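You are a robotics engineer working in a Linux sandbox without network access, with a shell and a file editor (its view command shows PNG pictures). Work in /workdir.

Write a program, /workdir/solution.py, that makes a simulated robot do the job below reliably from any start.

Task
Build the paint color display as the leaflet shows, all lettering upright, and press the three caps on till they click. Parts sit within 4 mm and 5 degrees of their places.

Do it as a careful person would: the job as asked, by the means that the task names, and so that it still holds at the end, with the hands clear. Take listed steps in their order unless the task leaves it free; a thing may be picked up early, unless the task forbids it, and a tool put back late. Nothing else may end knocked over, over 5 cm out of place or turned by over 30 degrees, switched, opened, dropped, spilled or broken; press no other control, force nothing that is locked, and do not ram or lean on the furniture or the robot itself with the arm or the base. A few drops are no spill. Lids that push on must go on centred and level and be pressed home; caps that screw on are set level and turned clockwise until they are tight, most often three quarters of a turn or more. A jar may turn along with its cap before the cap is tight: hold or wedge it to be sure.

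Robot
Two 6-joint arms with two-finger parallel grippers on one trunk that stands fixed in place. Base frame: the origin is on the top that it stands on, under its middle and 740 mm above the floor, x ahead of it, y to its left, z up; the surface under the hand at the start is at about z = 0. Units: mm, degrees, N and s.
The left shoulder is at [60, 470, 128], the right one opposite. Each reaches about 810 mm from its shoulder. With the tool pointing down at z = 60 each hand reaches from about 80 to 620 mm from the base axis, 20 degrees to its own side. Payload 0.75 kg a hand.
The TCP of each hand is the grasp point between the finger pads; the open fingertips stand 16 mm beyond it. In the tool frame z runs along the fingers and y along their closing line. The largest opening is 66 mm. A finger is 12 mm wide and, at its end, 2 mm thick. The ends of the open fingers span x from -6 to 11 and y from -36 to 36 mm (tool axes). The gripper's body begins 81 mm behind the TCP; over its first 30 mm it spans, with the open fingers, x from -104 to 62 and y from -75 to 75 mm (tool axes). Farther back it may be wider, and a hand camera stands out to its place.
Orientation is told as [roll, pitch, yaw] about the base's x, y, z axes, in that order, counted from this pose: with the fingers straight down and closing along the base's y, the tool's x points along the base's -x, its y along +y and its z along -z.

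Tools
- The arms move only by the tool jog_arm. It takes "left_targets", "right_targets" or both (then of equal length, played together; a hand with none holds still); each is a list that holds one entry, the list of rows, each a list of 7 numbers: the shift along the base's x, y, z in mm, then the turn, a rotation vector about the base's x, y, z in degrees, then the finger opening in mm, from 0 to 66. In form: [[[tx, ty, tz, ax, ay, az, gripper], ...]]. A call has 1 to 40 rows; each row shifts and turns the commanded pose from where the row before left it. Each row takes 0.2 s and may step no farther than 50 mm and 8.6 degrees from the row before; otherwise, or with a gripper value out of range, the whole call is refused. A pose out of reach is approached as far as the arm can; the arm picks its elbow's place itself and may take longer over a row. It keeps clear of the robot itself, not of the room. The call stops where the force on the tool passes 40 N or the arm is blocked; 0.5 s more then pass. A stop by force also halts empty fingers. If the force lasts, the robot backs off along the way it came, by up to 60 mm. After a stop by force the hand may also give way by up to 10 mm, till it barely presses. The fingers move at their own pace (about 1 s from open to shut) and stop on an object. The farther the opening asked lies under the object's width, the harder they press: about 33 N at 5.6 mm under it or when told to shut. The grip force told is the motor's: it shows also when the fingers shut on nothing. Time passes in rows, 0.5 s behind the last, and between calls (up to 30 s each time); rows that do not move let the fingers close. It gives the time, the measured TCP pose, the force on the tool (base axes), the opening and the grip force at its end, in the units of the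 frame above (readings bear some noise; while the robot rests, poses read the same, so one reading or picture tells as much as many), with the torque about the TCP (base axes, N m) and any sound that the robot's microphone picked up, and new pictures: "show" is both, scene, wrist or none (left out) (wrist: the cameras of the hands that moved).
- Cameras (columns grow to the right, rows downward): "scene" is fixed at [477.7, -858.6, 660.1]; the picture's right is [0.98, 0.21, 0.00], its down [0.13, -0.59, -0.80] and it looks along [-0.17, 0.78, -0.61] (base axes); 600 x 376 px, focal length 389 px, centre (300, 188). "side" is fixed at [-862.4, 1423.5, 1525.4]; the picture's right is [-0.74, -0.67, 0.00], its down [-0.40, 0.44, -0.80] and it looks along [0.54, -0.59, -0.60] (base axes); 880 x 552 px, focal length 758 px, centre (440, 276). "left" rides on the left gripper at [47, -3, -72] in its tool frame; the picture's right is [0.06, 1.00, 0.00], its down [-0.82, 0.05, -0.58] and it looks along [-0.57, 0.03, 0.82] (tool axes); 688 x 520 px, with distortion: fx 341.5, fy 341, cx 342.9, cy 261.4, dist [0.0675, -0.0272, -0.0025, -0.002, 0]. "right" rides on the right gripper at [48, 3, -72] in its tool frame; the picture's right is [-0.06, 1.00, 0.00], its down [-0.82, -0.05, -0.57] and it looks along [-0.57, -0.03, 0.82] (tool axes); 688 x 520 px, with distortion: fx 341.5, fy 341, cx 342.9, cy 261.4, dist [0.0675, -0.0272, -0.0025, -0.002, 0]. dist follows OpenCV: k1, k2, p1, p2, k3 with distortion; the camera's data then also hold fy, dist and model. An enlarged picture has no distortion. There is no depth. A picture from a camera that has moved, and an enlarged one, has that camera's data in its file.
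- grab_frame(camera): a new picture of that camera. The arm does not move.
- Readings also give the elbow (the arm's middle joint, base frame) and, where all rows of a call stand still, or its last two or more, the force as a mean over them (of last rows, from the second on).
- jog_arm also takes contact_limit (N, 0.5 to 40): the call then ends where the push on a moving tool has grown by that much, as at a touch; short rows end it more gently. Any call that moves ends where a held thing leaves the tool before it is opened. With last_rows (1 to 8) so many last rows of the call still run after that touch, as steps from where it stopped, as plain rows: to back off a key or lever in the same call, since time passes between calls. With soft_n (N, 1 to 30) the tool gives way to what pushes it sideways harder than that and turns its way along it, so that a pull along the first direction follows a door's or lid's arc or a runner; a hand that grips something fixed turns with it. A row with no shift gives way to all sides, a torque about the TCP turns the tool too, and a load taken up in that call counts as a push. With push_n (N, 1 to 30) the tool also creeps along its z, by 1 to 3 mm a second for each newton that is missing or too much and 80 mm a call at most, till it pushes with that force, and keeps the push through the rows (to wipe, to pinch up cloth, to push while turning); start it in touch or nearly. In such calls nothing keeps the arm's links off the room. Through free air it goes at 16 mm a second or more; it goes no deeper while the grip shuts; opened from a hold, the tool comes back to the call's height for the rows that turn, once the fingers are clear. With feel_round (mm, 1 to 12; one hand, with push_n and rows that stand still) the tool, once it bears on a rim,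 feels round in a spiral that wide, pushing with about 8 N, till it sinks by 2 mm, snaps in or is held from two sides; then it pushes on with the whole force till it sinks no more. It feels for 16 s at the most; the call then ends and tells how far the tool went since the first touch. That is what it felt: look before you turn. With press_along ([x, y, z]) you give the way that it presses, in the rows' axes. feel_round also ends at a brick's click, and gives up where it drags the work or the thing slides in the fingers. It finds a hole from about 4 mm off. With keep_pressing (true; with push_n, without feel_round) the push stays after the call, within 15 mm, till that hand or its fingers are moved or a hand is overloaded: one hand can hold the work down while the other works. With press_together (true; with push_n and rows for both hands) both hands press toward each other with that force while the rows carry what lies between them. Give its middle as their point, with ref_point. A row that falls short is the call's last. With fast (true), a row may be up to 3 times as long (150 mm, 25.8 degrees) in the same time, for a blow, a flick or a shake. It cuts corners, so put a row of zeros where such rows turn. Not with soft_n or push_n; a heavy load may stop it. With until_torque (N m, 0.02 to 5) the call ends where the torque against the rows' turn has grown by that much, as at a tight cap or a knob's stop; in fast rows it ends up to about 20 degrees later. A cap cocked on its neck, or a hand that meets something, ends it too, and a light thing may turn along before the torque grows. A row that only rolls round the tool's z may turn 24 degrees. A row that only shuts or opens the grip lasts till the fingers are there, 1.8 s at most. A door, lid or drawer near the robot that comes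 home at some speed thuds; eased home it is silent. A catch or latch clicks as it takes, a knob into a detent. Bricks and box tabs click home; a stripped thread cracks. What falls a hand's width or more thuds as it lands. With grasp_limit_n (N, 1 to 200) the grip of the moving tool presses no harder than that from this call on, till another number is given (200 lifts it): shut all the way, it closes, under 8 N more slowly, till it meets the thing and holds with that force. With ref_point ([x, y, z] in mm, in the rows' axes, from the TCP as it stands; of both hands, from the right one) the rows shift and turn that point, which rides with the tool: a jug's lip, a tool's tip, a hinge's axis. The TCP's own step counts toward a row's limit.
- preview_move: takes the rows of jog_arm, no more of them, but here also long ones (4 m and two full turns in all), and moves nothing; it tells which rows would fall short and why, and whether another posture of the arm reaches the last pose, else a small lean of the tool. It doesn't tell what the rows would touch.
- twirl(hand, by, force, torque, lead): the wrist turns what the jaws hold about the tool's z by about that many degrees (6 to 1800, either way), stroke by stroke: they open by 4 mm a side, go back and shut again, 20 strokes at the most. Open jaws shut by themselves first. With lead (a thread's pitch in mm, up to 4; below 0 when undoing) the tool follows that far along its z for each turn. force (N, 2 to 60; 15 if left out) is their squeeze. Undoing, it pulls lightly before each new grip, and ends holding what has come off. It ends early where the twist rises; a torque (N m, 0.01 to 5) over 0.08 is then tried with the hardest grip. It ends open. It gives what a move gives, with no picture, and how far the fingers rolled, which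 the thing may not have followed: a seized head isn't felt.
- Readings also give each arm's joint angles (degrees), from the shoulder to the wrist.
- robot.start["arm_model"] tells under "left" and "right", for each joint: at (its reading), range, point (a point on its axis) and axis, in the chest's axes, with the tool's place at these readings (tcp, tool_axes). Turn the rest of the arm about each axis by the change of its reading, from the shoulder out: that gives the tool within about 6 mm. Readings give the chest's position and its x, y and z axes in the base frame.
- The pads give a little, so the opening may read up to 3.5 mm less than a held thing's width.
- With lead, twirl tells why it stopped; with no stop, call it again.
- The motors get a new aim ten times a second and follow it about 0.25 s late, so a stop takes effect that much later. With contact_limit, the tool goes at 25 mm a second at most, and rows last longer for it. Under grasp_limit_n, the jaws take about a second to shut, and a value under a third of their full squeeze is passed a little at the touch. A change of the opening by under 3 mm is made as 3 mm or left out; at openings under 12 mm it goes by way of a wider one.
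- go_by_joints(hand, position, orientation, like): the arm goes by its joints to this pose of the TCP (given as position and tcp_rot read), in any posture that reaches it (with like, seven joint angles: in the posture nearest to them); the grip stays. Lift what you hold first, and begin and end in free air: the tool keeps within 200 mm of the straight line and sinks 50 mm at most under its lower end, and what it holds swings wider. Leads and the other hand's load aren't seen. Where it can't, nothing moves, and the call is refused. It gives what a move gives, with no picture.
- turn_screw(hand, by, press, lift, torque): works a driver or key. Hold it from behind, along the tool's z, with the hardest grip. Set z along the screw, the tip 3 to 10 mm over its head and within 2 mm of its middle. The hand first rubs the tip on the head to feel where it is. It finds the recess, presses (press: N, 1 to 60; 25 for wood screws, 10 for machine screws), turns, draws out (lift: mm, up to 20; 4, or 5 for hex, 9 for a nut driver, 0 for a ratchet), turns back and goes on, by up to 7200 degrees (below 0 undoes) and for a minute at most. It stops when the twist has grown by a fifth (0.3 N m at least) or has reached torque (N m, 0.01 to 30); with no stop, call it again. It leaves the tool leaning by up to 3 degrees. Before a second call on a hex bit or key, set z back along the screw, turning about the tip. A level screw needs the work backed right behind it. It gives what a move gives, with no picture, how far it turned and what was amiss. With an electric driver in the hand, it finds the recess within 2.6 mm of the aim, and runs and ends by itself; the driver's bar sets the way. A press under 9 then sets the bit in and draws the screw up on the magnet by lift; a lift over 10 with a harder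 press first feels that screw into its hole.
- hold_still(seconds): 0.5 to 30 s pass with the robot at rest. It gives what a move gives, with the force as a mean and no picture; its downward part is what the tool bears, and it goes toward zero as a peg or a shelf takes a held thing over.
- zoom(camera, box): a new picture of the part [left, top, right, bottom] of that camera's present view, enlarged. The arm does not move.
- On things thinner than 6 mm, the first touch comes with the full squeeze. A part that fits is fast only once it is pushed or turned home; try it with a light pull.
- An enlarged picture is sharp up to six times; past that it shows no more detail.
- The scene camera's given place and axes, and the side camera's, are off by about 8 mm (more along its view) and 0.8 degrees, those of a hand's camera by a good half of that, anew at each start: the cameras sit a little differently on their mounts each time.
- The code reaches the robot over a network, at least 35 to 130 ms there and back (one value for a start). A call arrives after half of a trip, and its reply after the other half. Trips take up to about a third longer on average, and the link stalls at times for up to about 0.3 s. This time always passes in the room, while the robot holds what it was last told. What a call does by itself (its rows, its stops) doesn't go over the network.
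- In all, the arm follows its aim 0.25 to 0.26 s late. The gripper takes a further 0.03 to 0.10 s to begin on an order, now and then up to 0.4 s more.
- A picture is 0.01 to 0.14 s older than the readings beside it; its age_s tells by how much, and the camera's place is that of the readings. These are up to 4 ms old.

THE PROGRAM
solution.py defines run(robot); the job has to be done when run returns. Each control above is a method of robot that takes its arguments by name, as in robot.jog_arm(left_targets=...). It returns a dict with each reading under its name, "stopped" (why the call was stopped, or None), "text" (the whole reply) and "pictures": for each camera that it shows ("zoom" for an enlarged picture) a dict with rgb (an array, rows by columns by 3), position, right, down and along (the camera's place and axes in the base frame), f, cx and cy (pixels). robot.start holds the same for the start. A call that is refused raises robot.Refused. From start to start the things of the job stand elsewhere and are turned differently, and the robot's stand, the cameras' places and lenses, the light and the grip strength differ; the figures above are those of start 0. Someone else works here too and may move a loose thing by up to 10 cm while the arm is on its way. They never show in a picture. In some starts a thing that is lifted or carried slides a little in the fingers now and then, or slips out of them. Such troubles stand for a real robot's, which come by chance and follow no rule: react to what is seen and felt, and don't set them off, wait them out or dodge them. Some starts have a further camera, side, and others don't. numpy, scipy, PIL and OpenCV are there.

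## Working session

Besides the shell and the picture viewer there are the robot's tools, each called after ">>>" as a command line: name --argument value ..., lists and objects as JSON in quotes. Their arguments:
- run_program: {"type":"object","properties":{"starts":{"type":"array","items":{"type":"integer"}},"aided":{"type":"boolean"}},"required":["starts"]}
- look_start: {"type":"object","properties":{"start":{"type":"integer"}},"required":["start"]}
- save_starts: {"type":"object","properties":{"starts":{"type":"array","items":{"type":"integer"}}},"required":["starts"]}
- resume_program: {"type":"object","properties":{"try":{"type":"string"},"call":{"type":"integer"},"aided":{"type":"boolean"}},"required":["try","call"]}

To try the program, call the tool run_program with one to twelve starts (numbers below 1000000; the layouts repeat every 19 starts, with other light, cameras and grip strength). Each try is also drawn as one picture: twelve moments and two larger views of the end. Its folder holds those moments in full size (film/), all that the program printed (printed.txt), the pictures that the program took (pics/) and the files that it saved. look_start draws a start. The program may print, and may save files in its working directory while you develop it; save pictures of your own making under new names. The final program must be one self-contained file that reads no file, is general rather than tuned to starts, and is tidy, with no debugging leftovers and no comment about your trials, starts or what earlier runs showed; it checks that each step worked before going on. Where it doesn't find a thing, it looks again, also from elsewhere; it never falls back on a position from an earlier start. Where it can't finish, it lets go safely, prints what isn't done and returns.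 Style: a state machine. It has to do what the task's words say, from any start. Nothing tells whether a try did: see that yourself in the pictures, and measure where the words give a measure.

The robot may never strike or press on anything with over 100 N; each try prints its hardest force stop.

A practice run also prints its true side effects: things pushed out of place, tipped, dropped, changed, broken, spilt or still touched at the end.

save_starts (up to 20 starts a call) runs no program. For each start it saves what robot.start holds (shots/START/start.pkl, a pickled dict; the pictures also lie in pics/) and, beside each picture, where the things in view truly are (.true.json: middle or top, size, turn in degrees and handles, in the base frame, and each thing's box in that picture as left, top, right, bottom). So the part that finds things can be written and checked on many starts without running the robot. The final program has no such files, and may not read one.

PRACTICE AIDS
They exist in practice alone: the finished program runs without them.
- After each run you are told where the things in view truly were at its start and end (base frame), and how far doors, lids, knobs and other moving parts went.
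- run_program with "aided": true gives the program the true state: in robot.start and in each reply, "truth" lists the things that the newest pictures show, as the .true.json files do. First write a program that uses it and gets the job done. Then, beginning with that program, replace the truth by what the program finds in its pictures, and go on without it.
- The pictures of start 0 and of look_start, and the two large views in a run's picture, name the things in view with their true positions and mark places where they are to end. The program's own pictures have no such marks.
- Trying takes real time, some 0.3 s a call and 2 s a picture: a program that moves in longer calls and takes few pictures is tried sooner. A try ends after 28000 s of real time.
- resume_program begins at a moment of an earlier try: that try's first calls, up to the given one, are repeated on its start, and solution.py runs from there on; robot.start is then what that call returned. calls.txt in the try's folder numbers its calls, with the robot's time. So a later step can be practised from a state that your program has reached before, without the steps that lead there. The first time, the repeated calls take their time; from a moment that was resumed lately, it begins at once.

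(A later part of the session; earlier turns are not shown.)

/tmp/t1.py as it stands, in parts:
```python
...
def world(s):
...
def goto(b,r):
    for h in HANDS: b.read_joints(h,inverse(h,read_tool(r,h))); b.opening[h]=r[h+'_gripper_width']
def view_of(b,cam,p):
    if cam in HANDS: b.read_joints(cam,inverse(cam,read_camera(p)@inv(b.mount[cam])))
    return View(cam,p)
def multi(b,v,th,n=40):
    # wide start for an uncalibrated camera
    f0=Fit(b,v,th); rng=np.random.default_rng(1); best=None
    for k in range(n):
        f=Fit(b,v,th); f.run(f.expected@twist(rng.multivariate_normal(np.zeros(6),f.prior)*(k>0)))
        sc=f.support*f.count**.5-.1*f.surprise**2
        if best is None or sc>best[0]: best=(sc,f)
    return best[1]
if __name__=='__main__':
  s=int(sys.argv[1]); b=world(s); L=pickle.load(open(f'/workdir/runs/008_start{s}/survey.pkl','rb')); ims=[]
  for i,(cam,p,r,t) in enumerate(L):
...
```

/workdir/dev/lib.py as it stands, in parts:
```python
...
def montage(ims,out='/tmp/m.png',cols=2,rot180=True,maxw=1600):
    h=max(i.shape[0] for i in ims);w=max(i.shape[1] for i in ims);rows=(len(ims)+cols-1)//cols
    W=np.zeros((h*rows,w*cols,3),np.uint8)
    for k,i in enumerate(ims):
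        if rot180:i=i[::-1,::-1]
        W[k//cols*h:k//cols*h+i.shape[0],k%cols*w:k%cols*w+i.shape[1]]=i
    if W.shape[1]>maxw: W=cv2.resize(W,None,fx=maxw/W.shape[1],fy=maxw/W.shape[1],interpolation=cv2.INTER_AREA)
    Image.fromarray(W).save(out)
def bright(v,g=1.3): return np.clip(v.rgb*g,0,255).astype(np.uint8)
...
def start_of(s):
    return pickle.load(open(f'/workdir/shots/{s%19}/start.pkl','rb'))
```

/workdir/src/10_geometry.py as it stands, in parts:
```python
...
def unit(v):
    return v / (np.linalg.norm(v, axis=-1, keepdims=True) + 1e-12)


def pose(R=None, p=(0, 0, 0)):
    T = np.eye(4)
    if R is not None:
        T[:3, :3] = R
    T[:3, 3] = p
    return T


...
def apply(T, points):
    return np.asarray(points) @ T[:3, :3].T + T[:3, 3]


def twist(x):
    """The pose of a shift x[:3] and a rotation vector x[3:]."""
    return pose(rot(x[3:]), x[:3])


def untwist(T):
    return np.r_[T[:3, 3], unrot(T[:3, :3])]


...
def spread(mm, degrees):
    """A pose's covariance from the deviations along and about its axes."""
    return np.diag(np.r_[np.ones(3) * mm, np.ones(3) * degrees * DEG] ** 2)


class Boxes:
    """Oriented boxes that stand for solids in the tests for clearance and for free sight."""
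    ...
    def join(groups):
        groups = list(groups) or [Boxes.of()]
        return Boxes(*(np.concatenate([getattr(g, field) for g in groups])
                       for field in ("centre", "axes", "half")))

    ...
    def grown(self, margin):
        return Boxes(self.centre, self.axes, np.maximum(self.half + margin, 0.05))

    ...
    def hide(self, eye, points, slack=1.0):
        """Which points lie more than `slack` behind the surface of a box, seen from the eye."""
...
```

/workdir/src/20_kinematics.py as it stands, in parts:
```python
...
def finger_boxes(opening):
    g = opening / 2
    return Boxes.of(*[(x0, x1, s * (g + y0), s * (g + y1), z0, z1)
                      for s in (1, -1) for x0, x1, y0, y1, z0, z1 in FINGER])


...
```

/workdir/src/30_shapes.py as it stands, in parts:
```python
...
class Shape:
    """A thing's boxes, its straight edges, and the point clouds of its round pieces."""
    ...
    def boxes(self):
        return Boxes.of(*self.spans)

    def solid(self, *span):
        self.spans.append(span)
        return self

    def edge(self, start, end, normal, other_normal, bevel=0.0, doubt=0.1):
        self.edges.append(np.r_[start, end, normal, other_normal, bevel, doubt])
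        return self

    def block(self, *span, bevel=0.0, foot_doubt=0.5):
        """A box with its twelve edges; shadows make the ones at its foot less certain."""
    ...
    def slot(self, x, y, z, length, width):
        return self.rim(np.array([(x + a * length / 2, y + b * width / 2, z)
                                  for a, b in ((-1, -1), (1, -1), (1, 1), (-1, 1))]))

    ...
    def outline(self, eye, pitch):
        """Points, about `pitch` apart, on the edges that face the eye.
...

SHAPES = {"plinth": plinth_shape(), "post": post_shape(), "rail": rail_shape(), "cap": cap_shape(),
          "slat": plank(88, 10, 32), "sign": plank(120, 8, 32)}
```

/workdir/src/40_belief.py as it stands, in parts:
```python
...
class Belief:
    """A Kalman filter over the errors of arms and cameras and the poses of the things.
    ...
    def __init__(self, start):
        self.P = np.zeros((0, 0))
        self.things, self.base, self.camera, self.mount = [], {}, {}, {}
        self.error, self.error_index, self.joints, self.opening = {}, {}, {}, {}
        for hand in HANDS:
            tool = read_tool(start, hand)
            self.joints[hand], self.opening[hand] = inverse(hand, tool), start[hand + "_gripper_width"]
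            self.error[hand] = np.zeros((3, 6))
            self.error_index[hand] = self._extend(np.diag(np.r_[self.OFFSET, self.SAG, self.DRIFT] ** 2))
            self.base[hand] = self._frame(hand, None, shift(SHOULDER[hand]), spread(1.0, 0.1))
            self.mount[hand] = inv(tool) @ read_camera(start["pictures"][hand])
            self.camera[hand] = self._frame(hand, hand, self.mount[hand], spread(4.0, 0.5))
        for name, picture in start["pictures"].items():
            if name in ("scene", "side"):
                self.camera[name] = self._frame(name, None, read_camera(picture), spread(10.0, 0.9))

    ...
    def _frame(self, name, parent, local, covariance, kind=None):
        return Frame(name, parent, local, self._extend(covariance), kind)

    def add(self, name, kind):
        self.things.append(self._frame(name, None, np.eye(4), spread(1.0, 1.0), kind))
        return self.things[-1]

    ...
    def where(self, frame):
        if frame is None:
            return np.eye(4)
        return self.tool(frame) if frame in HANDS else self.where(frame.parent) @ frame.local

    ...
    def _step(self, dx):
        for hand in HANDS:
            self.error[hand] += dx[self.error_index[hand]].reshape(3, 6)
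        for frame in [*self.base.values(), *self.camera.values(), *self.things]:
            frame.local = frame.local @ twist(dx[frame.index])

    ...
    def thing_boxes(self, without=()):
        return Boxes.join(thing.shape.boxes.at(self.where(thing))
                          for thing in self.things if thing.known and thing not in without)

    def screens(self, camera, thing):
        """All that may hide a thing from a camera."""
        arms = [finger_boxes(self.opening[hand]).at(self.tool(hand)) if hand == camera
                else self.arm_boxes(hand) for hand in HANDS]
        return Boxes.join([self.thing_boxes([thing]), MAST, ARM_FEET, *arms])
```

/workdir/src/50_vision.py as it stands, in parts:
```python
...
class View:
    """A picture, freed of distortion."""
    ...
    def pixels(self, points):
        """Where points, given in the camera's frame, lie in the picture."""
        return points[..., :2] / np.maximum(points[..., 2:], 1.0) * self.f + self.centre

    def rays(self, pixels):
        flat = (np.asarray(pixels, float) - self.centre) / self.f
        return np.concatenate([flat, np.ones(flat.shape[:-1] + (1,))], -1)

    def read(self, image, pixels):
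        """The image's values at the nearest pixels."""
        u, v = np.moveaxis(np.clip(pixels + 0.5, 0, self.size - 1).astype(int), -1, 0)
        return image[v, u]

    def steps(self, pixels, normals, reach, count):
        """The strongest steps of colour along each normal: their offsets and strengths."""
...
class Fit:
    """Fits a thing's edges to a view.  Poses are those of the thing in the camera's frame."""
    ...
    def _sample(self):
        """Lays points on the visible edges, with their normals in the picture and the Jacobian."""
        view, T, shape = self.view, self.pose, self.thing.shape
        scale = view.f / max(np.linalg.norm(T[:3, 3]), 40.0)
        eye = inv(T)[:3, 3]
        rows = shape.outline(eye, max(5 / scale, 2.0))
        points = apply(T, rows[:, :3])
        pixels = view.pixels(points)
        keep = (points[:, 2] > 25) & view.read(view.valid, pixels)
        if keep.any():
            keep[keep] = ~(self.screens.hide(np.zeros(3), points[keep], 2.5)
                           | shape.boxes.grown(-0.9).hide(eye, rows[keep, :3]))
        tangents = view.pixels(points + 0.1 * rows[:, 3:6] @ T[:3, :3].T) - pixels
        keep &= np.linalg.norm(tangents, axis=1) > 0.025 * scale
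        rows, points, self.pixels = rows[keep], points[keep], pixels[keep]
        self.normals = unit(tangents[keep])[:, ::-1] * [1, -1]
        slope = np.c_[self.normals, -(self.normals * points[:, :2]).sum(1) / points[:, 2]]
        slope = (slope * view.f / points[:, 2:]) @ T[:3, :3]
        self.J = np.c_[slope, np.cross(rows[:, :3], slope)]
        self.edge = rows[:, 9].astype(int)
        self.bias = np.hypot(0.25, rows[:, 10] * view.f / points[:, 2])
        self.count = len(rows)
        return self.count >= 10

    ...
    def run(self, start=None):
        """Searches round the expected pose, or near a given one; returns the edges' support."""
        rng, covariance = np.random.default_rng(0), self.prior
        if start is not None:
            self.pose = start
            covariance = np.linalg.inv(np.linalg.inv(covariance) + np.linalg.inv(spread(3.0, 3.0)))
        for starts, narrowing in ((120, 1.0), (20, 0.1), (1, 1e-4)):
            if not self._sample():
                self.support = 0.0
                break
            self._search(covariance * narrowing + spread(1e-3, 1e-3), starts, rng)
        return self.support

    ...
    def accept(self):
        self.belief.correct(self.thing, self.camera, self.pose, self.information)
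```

View /tmp/m.png

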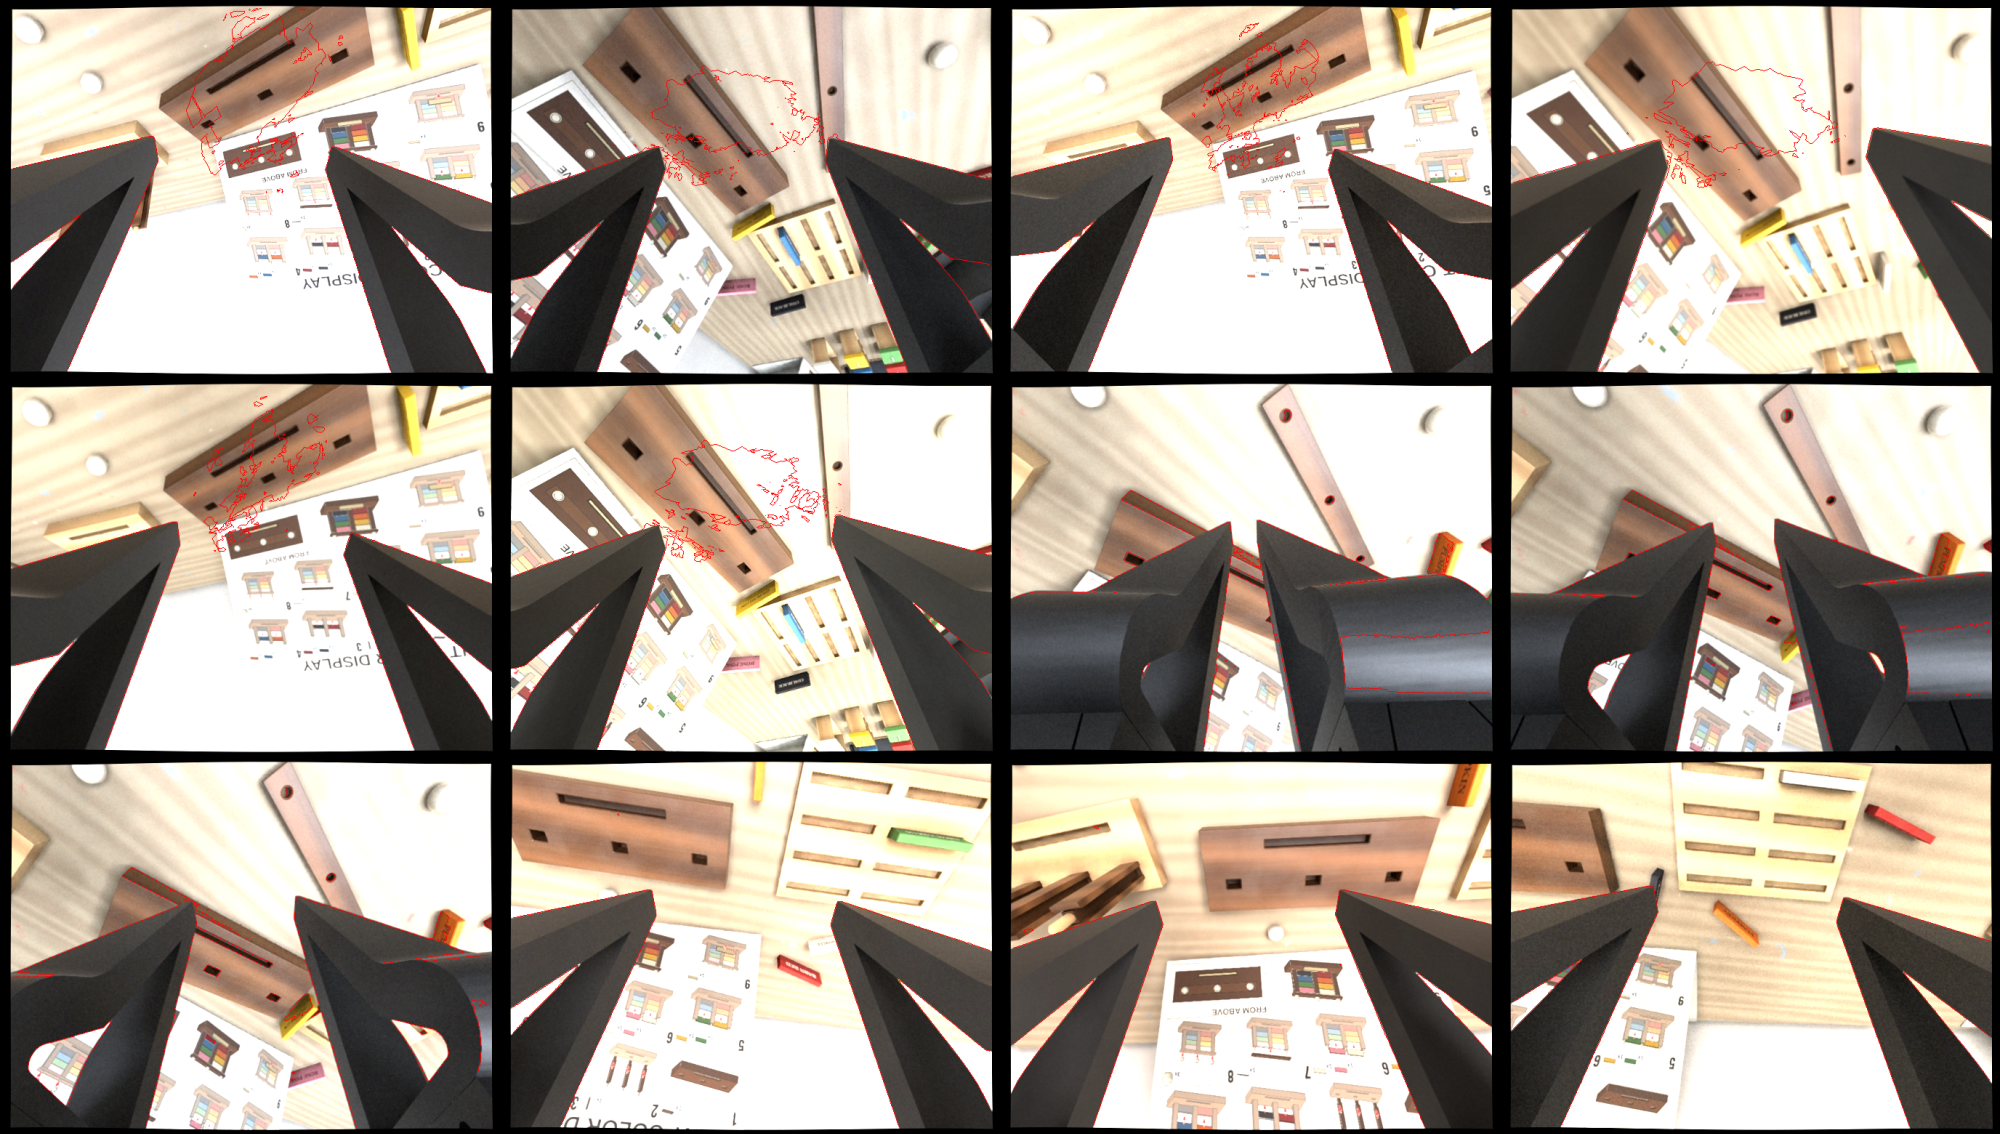

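```bash
cd /workdir; cat > /tmp/t5.py <<'E'
import sys; sys.path.insert(0,'/tmp')
from t1 import *
from scipy.optimize import least_squares
from scipy.spatial import cKDTree
data,prior=pickle.load(open('/tmp/fing.pkl','rb'))
keys=list(prior); 
def lines(g):
    return [np.array([[g[0],g[1],14],[g[2],g[3],-40]]),np.array([[0,g[4],g[5]],[6,g[4],g[5]]]),np.array([[g[6],g[7],14],[g[8],g[9],-25]])]
g0=np.array([-2.5,0,-22,3, 0,16, 8,2,22,17.]); gs=np.array([2,1,5,3,1,1,2,1,5,5])
x=np.r_[g0,np.zeros(6*len(keys))]
trees=[cKDTree(d[3]) for d in data]
Ls={k:np.linalg.inv(np.linalg.cholesky(prior[k][1])) for k in keys}
def proj(x,i):
    key,w,v,cs=data[i]; k=keys.index(key); M=inv(prior[key][0]@twist(x[10+6*k:16+6*k])); out=[]
    for s in(1,-1):
        for l in lines(x[:10]): out.append(v.pixels(apply(M,(l+[0,w/2,0])*[1,s,1])))
    return out
for it,rad in enumerate((40,25,15,8,4,2,1.5,1.2)):
    A=[]
    for i in range(len(data)):
        for j,(a,b_) in enumerate(proj(x,i)):
            t=np.linspace(0,1,4 if j%3==1 else 30)**(1 if j%3==1 else .6)
            u=a+np.outer(t,b_-a); u=u[(u>12).all(1)&(u<[676,508]).all(1)]
            if not len(u): continue
            d,k=trees[i].query(u); A.append((i,j,data[i][3][k[d<rad]]))
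    def res(x):
        R=[(x[:10]-g0)/gs]+[Ls[k]@x[10+6*n:16+6*n] for n,k in enumerate(keys)]; pr=[proj(x,i) for i in range(len(data))]
        for i,j,c in A:
            a,b_=pr[i][j]; n=unit(b_-a)[::-1]*[1,-1]; d=(c-a)@n; sg=max(rad/3,.5); R.append(sg*np.arcsinh(d/sg)/(.3*rad if j%3==1 else .7*rad))
        return np.concatenate(R)
    x=least_squares(res,x,max_nfev=4).x; r=res(x); print(rad,x[:10],len(r),r[10+6*len(keys):].std())
for n,k in enumerate(keys): print(k,x[10+6*n:16+6*n]*[1,1,1,57,57,57], untwist(inv(Belief(start_of(k[0])).mount[k[1]])@prior[k][0]@twist(x[10+6*n:16+6*n]))*[1,1,1,57,57,57])
ims=[]
for i,(key,w,v,cs) in enumerate(data[:12]):
    im=np.clip(v.rgb*2.,0,255).astype(np.uint8)
    for a,b_ in proj(x,i): cv2.line(im,tuple(a.round().astype(int)),tuple(b_.round().astype(int)),(0,255,0),1)
    ims.append(im)
montage(ims,cols=4,maxw=2000,rot180=False)
E
python /tmp/t5.py
```

```text
40 [ -2.55  -0.15 -21.95   5.14   0.34  15.7    7.62   2.    16.65  16.37] 3268 0.14172934982688837
25 [ -2.6   -0.13 -23.02   5.78   0.18  15.8    7.64   1.96  15.91  17.44] 3518 0.08136618788036748
15 [ -2.71  -0.17 -23.79   6.12   0.19  15.99   7.6    1.94  15.57  18.3 ] 3497 0.08941291171251899
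8 [ -2.91  -0.11 -24.19   6.28   0.29  16.32   7.58   1.87  15.34  18.93] 3473 0.11916430585361945
4 [ -3.36   0.1  -24.02   6.18   0.4   16.58   7.62   1.67  15.3   19.01] 3431 0.17205724550997598
2 [ -3.66   0.28 -23.56   5.96   0.44  16.58   7.68   1.44  15.28  19.09] 3385 0.21022908116718372
1.5 [ -3.77   0.34 -23.52   5.94   0.45  16.58   7.7    1.4   15.28  19.11] 3364 0.24234214433139079
1.2 [ -3.77   0.34 -23.56   5.96   0.44  16.56   7.71   1.33  15.26  19.18] 3353 0.2898389234559556
(0, 'left') [-0.48  0.18 -0.93 -0.03  0.19 -0.11] [ 1.47  0.42  1.46 -0.01  0.3   0.04]
(0, 'right') [ 0.79  0.17  0.23  0.05  0.21 -0.55] [ 1.63  0.91 -2.82 -0.08  0.78 -0.23]
(19, 'left') [-0.87  0.25 -1.28 -0.02  0.5  -0.54] [-1.8   1.09 -5.79 -0.05  0.28 -0.6 ]
(19, 'right') [ 0.71 -0.47  1.7   0.02  0.01 -0.2 ] [-4.36  0.91 16.77  0.62  0.   -0.17]
(38, 'left') [-1.19 -0.1  -0.4  -0.    0.56 -0.56] [-6.75 -1.74 -0.17  0.27  0.47 -0.45]
(38, 'right') [ 1.51 -0.11  0.1  -0.04 -0.08 -0.17] [ 1.78 -0.49  0.73 -0.63  0.05 -0.15]
(1, 'left') [-1.6   8.53  8.49 -0.37 -0.01  0.33] [ 2.52  1.35  5.96  0.47 -0.04 -0.15]
(1, 'right') [ 2.85 -1.59  1.67 -0.41 -0.2   0.14] [ 1.35  1.17  5.44 -0.54 -0.13  0.17]
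(5, 'left') [ 0.61 -2.42  1.16  0.39 -0.17  0.02] [-0.31  2.74  8.67  0.24 -0.03  0.02]
(5, 'right') [ 1.6   2.59  0.31 -0.14 -0.27  0.02] [ 7.99  0.82  4.68 -0.26 -0.45 -0.07]
(6, 'left') [-2.62 -1.58  0.71  0.04  0.24  0.4 ] [-1.77  3.99  5.77  0.02  0.1   0.23]
(6, 'right') [ 3.2   1.    4.68 -0.08 -0.17  0.06] [-0.49 -1.18  6.42  0.11 -0.31 -0.02]
(8, 'left') [-3.44 -0.57 -9.2  -0.61  0.75  0.98] [-0.85  1.49 -7.01  0.31  0.26  0.51]
(8, 'right') [ 1.48  1.97  2.32 -0.15 -0.05  0.39] [ 2.37  1.29  1.27  0.45 -0.16  0.23]
(13, 'left') [-2.46  0.84 -1.83 -0.08  0.17  0.08] [ -1.     1.8  -12.08  -0.25  -0.1   -0.09]
(13, 'right') [ 2.48 -5.1   0.58  0.3   0.08 -0.29] [-2.09  1.67  8.25  0.36 -0.07 -0.34]
(15, 'left') [-1.85 -0.09  4.8  -0.14  0.12  0.05] [-4.76 -0.02  5.11 -0.14 -0.14 -0.16]
(15, 'right') [-0.35  2.15  2.21  0.13  0.27 -0.06] [ 2.19  4.93  1.76  0.58 -0.18 -0.43]
(16, 'left') [ 3.46  2.52  2.74 -0.11 -0.1   0.01] [4.67 1.59 9.67 0.16 0.44 0.18]
(16, 'right') [-2.32  1.32  2.36 -0.14  0.28 -0.23] [ 0.94 -1.3   1.93 -0.23 -0.02 -0.44]
(104, 'left') [ 1.06  4.94  0.23 -0.01  0.19  0.13] [ 1.38  6.48 -4.52  0.5  -0.08 -0.15]
(104, 'right') [-0.81 -2.29 -4.92 -0.02  0.34 -0.1 ] [-2.7   4.53 -5.96 -0.01  0.08 -0.24]
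(218, 'left') [ 1.22  2.78  1.22 -0.29  0.2  -0.11] [ 2.89  2.76 -3.99 -0.25  0.22 -0.19]
(218, 'right') [ 5.63 -6.79  0.7  -0.5  -0.14  0.46] [ 4.19 -1.95  4.99  0.16  0.07  0.6 ]
```

View /tmp/m.png

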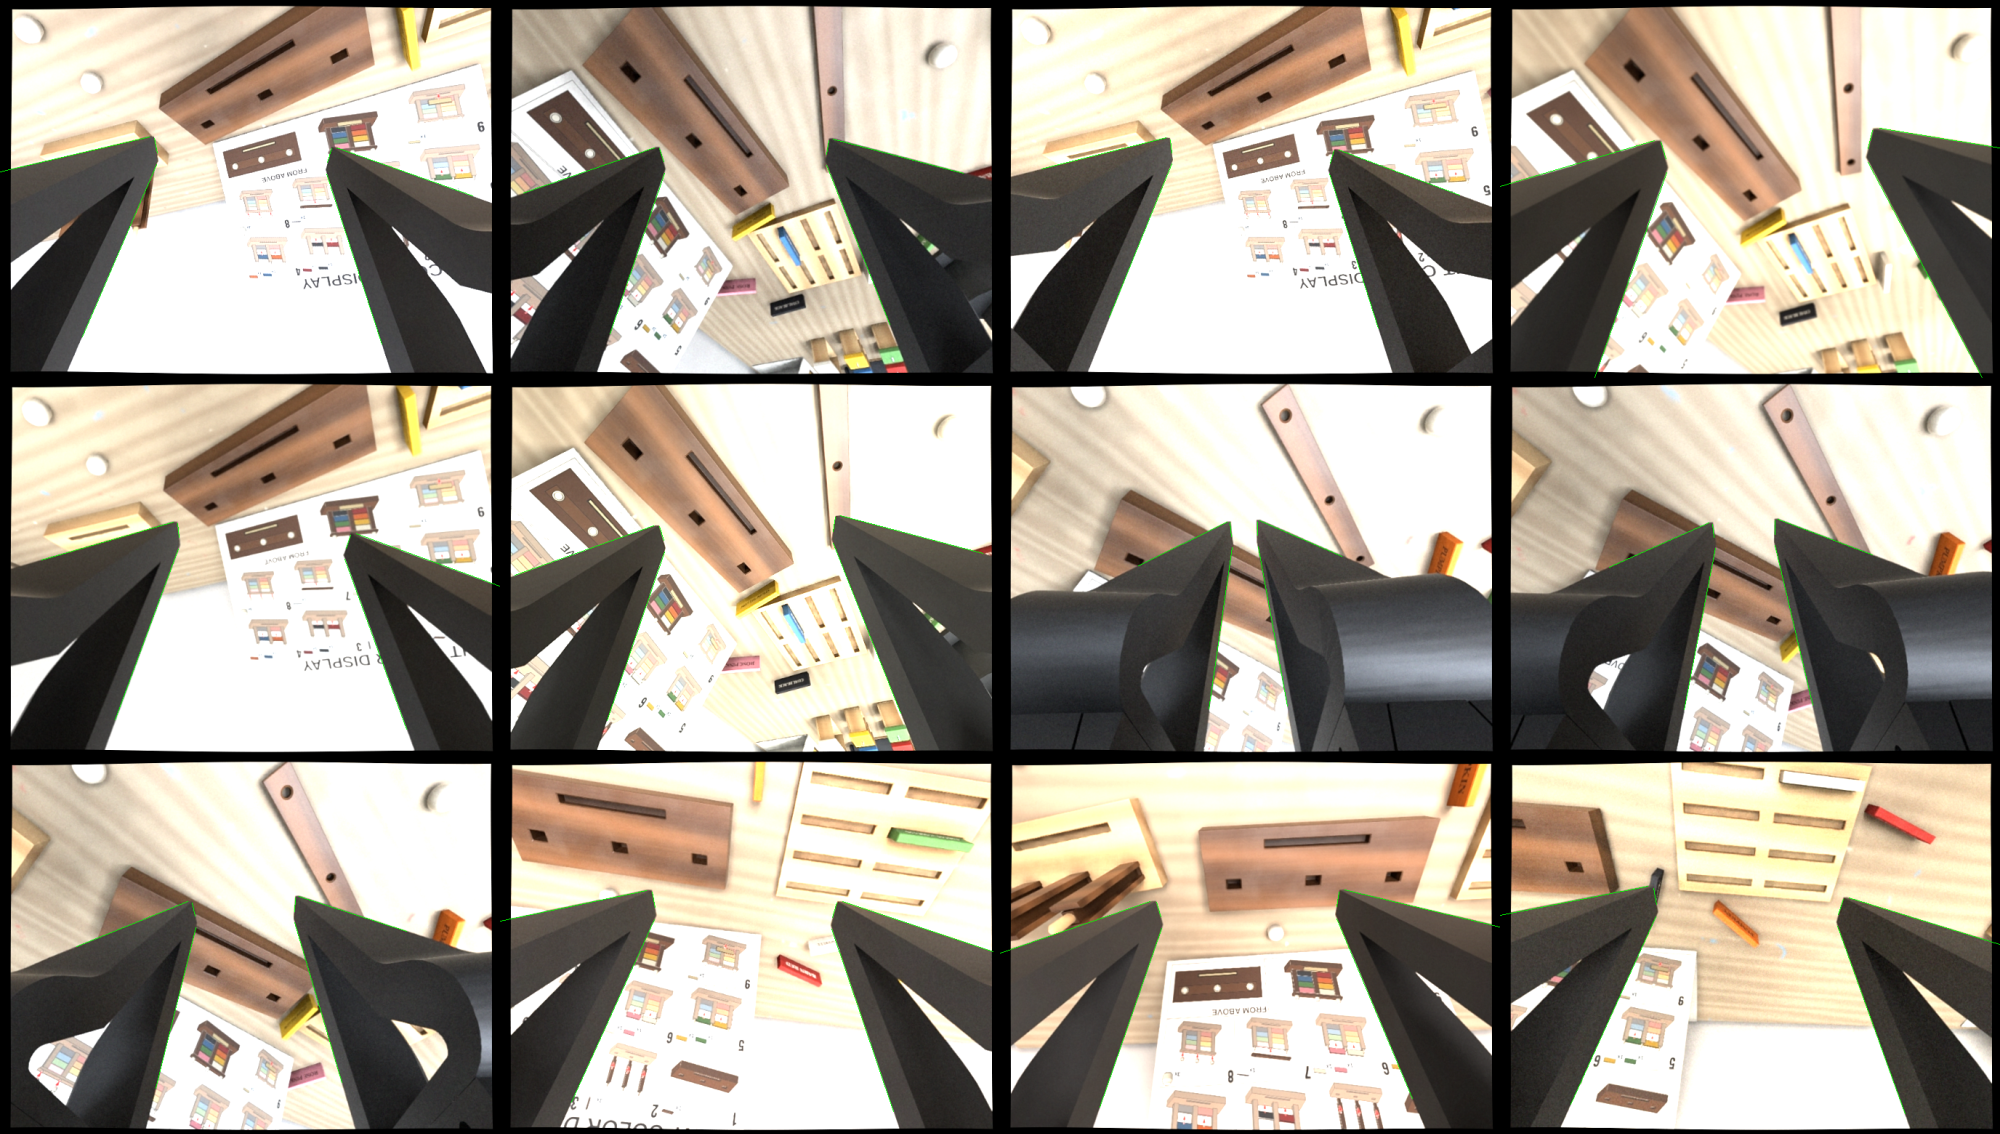

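```bash
cd /workdir; python - <<'E'
import re
p='src/30_shapes.py'; s=open(p).read()
s=s.replace('''SHAPES = {"plinth"''','''def fingers_shape():
    """The edges of the open fingers that stand out in their own hand's picture."""
    shape = Shape((12, 66, 60))
    for mirror, (start, end) in itertools.product(((1, 1, 1), (1, -1, 1)), (
            ((-3.77, 33.34, 14), (-19.9, 37.92, -30)), ((-2, 33.44, 16.56), (6.5, 33.44, 16.56)),
            ((7.71, 34.33, 14), (13.32, 47.6, -15)))):
        shape.edge(np.multiply(start, mirror), np.multiply(end, mirror), X, X)
    return shape


SHAPES = {"fingers": fingers_shape(), "plinth"''')
open(p,'w').write(s)
p='src/40_belief.py'; s=open(p).read()
s=s.replace("self.things, self.base, self.camera, self.mount = [], {}, {}, {}","self.things, self.base, self.camera, self.mount, self.fingers = [], {}, {}, {}, {}")
s=s.replace("spread(1.0, 0.1))","spread(1.5, 0.15))")
s=s.replace("""self.mount[hand], spread(4.0, 0.5))
""","""self.mount[hand], spread([3.5, 3.5, 7], 0.4))
            self.fingers[hand] = self._frame(hand, hand, np.eye(4), spread(0.3, 0.15), "fingers")
""")
s=s.replace("spread(10.0, 0.9)","spread([8, 8, 16], 0.8)")
s=s.replace("*self.camera.values(), *self.things]","*self.camera.values(), *self.fingers.values(), *self.things]")
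s=s.replace('''from a camera."""
''','''from a camera."""
        if thing.kind == "fingers":
            return Boxes.of()
''')
open(p,'w').write(s)
p='src/50_vision.py'; s=open(p).read()
s=s.replace("scale = view.f / max(np.linalg.norm(T[:3, 3]), 40.0)","scale = view.f / max(np.linalg.norm(T[:3, 3]), 80.0)")
s=s.replace("((120, 1.0), (20, 0.1), (1, 1e-4))","((120, 1.0), (30, 0.1), (10, 0.01), (1, 1e-4))")
open(p,'w').write(s)
E
cat > /tmp/t6.py <<'E'
import sys; sys.path.insert(0,'/tmp')
from t1 import *
def calibrate(b,items,verbose=False):
  seen=set(); views=[]
  for cam,p,r in items:
    goto(b,r); v=view_of(b,cam,p)
    if cam in HANDS and v.f<400 and b.opening[cam]>65.5:
        f=Fit(b,v,b.fingers[cam]); f.run()
        if verbose: print('fingers',cam,f.count,round(f.support,2),round(f.surprise,1))
        if f.support>.6: f.accept()
    for th in sorted(b.things,key=lambda t:t.kind!='plinth'):
        if th.kind=='post' or not th.known: continue
        f=multi(b,v,th,150) if cam not in seen and th.kind=='plinth' else Fit(b,v,th)
        if not f.count: f.run()
        if f.count>=10 and f.support>.48 and f.surprise<5: f.accept(); seen.add(cam)
    v.C=b.where(b.camera[cam]); views.append(v)
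  return views
def rectify(v,z,x0,x1,y0,y1,s=3,T=np.eye(4)):
    xs,ys=np.meshgrid(np.arange(x0,x1,1/s),np.arange(y1,y0,-1/s))
    u=v.pixels(apply(inv(v.C)@T,np.stack([xs,ys,xs*0+z],-1))).astype(np.float32)
    im=cv2.remap(bright(v),u,None,cv2.INTER_CUBIC)
    for g in range(int(np.ceil(x0/50))*50,int(x1),50): cv2.line(im,(int((g-x0)*s),0),(int((g-x0)*s),12),(255,0,0)); cv2.putText(im,str(g),(int((g-x0)*s),24),0,.4,(255,0,0))
    for g in range(int(np.ceil(y0/50))*50,int(y1),50): cv2.line(im,(0,int((y1-g)*s)),(12,int((y1-g)*s)),(255,0,0)); cv2.putText(im,str(g),(14,int((y1-g)*s)),0,.4,(255,0,0))
    return im
if __name__=='__main__':
  for s in (1,5,6,8,12,13,15,16,104,218):
    b=world(s); L=pickle.load(open(f'/workdir/runs/008_start{s}/survey.pkl','rb')); it=[e[:3] for e in L]
    calibrate(b,it,s==1); views=calibrate(b,it)
    print(s,[b.error[h][0]/DEG for h in HANDS])
    pickle.dump([v.C for v in views],open(f'/tmp/cams{s}.pkl','wb'))
    if s==6:
        T=[t for t in b.things if t.kind=='post' and abs(t.truth[1,3]+342)<2][0].truth.copy(); T[2,3]=0
        montage([rectify(views[i],25,-130,130,-110,60,3,T) for i in(6,3)]+[rectify(views[i],14,200,460,130,390,3) for i in(10,15)],rot180=False)
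E
python /tmp/t6.py
```

```text
fingers right 86 0.91 1.4
fingers right 86 0.94 0.5
fingers right 86 0.94 0.3
fingers right 86 0.96 0.2
fingers right 86 0.9 0.2
fingers right 86 0.92 0.2
fingers right 86 0.96 0.1
fingers right 86 0.94 0.1
fingers left 86 0.96 1.3
fingers left 86 0.93 0.4
fingers left 86 0.93 0.2
fingers left 86 0.96 0.2
fingers left 86 0.96 0.2
fingers left 86 0.99 0.1
fingers left 86 0.97 0.1
fingers left 86 0.98 0.1
1 [array([-0.38, -0.76, -0.08,  0.38, -3.25, -3.89]), array([-0.7 , -0.46,  0.21,  2.46,  0.02, -0.93])]
5 [array([-0.54,  0.35, -0.06,  2.04,  1.99, -2.37]), array([ 0.25, -0.18,  0.11, -0.7 , -0.64,  2.12])]
6 [array([ 0.16,  1.01, -0.69, -0.5 ,  1.44, -0.55]), array([-0.69, -0.17, -0.02,  2.55, -0.91, -1.98])]
8 [array([-0.81,  0.54, -0.37,  2.68,  0.92,  0.25]), array([-0.97, -0.32, -0.33,  3.1 , -0.26, -2.01])]
12 [array([ 1.04,  0.44, -0.1 , -3.26,  0.68,  6.33]), array([-0.51,  0.06,  0.3 ,  0.8 ,  1.78, -2.18])]
13 [array([ 0.85, -0.52,  0.17, -2.59, -0.04,  3.43]), array([-0.88,  0.29, -0.23,  2.16,  2.44, -1.42])]
15 [array([-0.72,  0.46, -0.16,  1.95, -1.02, -2.8 ]), array([-0.  , -0.03, -0.29,  0.05, -0.02,  0.03])]
16 [array([-1.75, -0.49, -0.03,  4.78, -1.16, -4.86]), array([ 0.51, -0.12,  0.49, -1.62, -1.46, -0.73])]
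104 [array([-0.6 , -0.23, -0.15,  1.54, -1.1 , -0.69]), array([-1.57, -1.01, -0.03,  3.8 ,  3.06, -1.2 ])]
218 [array([-0.77, -0.42,  0.02,  1.68, -1.14, -0.75]), array([-1.6 , -0.71, -0.13,  3.87,  3.09, -1.14])]
```

View /tmp/m.png

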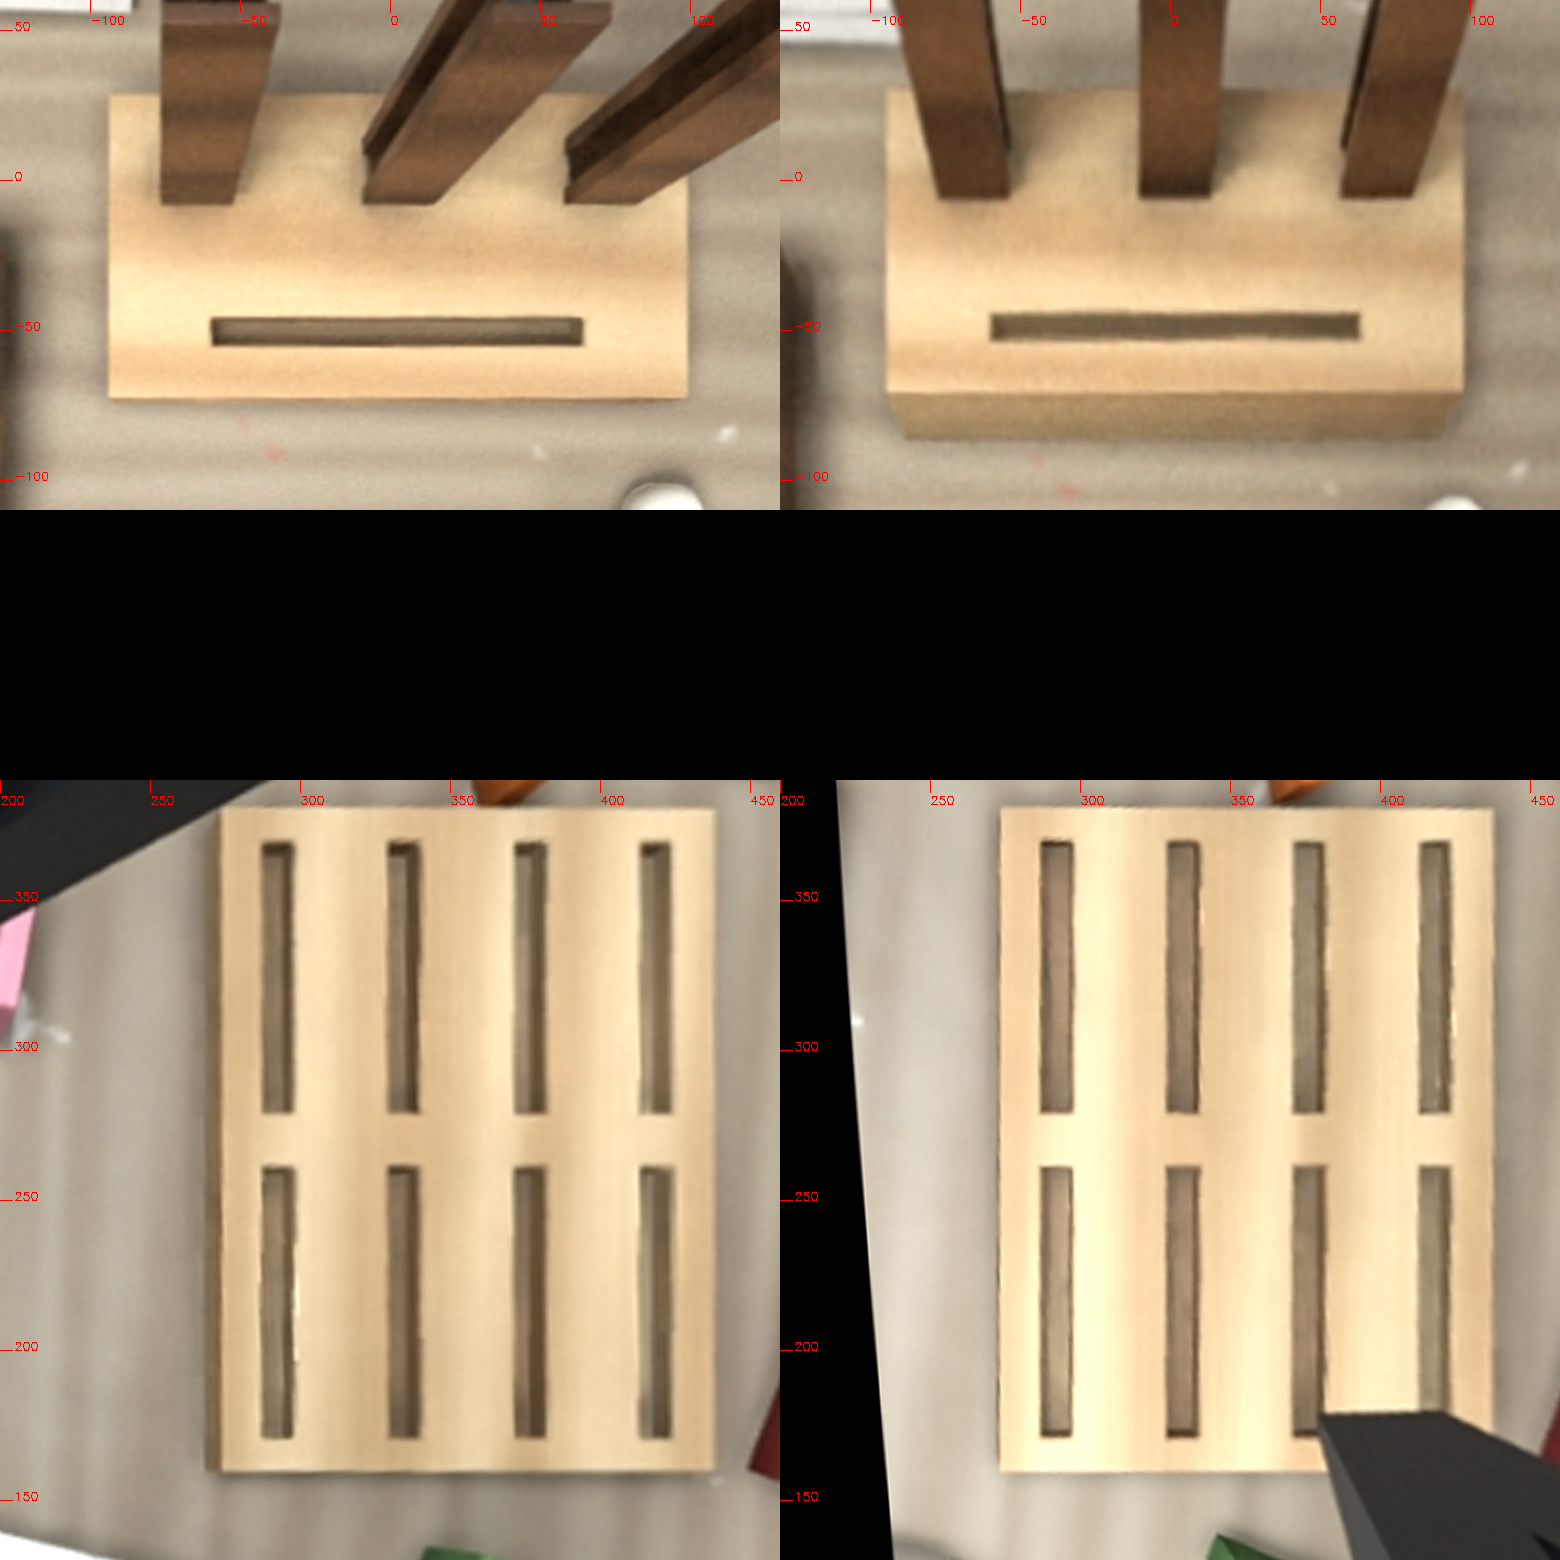

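```bash
cd /workdir; cat > /workdir/dev/pfit.py <<'E'
from lib import *
from scipy.optimize import least_squares
def pfit(make,g0,gs,groups,rads=(8,5,3,2,2),show=None):
    """groups: list of (T0, sigma6, [views with .C and .screens(world Boxes)])"""
    g0=np.array(g0,float); n=len(g0); x=np.r_[g0,np.zeros(6*len(groups))]
    for rad in rads:
        sh=make(*x[:n]); A=[]; ims=[]
        for k,(T0,sg,views) in enumerate(groups):
            for v in views:
                Tw=T0@twist(x[n+6*k:n+6*k+6]); T=inv(v.C)@Tw; eye=inv(T)[:3,3]
                sc=v.f/np.linalg.norm(T[:3,3]); rows=sh.outline(eye,max(1,5/sc)); rows=rows[rows[:,9]<len(sh.edges)]
                if not len(rows): continue
                P=apply(T,rows[:,:3]); u=v.pixels(P)
                ok=(P[:,2]>25)&v.read(v.valid,u)&~v.screens.hide(v.C[:3,3],apply(Tw,rows[:,:3]),2.5)&~sh.boxes.grown(-.5).hide(eye,rows[:,:3])
                if ok.sum()<10: continue
                rows,P,u=rows[ok],P[ok],u[ok]; nn=unit(v.pixels(P+.1*rows[:,3:6]@T[:3,:3].T)-u)[:,::-1]*[1,-1]
                r=int(np.ceil(rad*max(1,sc/2))); off,st=v.steps(u,nn,r,3); m=np.where(st>.25,np.minimum(st,1)/(1+(off/r*2)**2),0); j=m.argmax(1); good=m.max(1)>0
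                c=u+nn*off[np.arange(len(j)),j][:,None]; e=rows[:,9].astype(int); E=np.array(sh.edges)[e]
                d=rows[:,:3]-E[:,:3]; inset=d-(d*rows[:,3:6]).sum(1)[:,None]*rows[:,3:6]
                A.append((k,v,e[good],c[good],(1/np.hypot(.25,rows[:,10]*sc)/np.sqrt(np.bincount(e)[e]))[good],inset[good],sc))
                if show and rad==rads[-1]:
                    im=bright(v)
                    for p,g in zip(u,good&(abs(off[np.arange(len(j)),j])<1.2)): cv2.circle(im,tuple(p.round().astype(int)),1,(0,255,0) if g else (255,0,0),-1)
                    ims.append(im)
        def res(x,parts=False):
            E=np.array(make(*x[:n]).edges); R=[(x[:n]-g0)/gs]+[x[n+6*k:n+6*k+6]/g[1] for k,g in enumerate(groups)]; out=[]
            for k,v,e,c,w,inset,sc in A:
                T=inv(v.C)@groups[k][0]@twist(x[n+6*k:n+6*k+6]); a,b=(apply(T,E[e,i:i+3]+inset) for i in(0,3))
                N=np.cross(a,b); d=(v.rays(c)*N).sum(1)/np.linalg.norm(N[:,:2],axis=1)*v.f; s=max(.6,rad/3); R.append(w*s*np.arcsinh(d/s))
            return np.concatenate(R)
        o=least_squares(res,x,max_nfev=5); x=o.x
    print('params',x[:n],'\n sd',np.sqrt(np.diag(np.linalg.inv(o.jac.T@o.jac)))[:n])
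    if show: montage([ims[i] for i in np.linspace(0,len(ims)-1,min(len(ims),show)).astype(int)],cols=3,maxw=2000)
    return x[:n],[g[0]@twist(x[n+6*k:n+6*k+6]) for k,g in enumerate(groups)]
E
cat > /tmp/t7.py <<'E'
import sys; sys.path.insert(0,'/tmp')
from t6 import *
from pfit import pfit
def views_of(s,b,without=()):
    L=pickle.load(open(f'/workdir/runs/008_start{s}/survey.pkl','rb')); Cs=pickle.load(open(f'/tmp/cams{s}.pkl','rb')); out=[]
    for (cam,p,r,t),C in zip(L[:16],Cs):
        v=View(cam,p); v.C=C; v.screens=Boxes.join([finger_boxes(66).grown(4).at(C@inv(b.mount[cam])),b.thing_boxes(without)]); out.append(v)
    return out
def holder(l,y0,y1,h,sy,sl,sw):
    return Shape((1,1,1)).block(-l/2,l/2,y0,y1,0,h).slot(0,sy,h-.5,sl,sw)
def tray(l,w,h,px,py,sl,sw):
    sh=Shape((1,1,1)).block(-l/2,l/2,-w/2,w/2,0,h)
    for i in(-.5,.5):
        for j in(-1.5,-.5,.5,1.5): sh.slot(i*px,j*py,h-.5,sl,sw)
    return sh
def post(wx,wy,g,z0,z1):
    return Shape((1,1,1)).block(-wx,wx,-wy,-g,z0,z1).block(-wx,wx,g,wy,z0,z1).solid(-5,5,-6,6,z0,z1).solid(-4,4,-4,4,z1,181)
if __name__=='__main__':
  G=[];GP=[]
  for s in (6,1,5,13):
    b=world(s); posts=sorted([t for t in b.things if t.kind=='post'],key=lambda t:t.truth[1,3]); T=posts[1].truth.copy(); T[2,3]=0
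    G.append((T,np.array([.5,.5,.1,.001,.001,.01]),views_of(s,b)[:8]))
    for p in posts:
        T=p.truth.copy(); T[2,3]=0; GP.append((T,np.array([.5,.5,.05,.002,.002,.01]),views_of(s,b,[p])[:8]))
  pfit(holder,[192,-74,27,29,-52,123,10],np.ones(7)*5,G)
  b=world(6); pfit(tray,[220,164,14,108,42,90,11],np.ones(7)*5,[(pose(rot(Z*np.pi/2),[355,270,0]),np.array([5,5,.1,.001,.001,.03]),views_of(6,b)[8:])])
  pfit(post,[12,11,5.5,29,158],np.ones(5)*3,GP,show=6)
E
python /tmp/t7.py
```

```text
params [189.89 -73.72  26.11  28.37 -51.75 122.13   9.6 ] 
 sd [0.08 0.25 0.26 0.11 0.26 0.19 0.15]
params [219.81 163.47  15.47 108.    41.92  90.43  11.13] 
 sd [0.16 0.15 0.16 0.13 0.05 0.13 0.11]
params [ 11.89  10.98   5.77  29.79 158.83] 
 sd [0.01 0.02 0.03 0.13 0.04]
```

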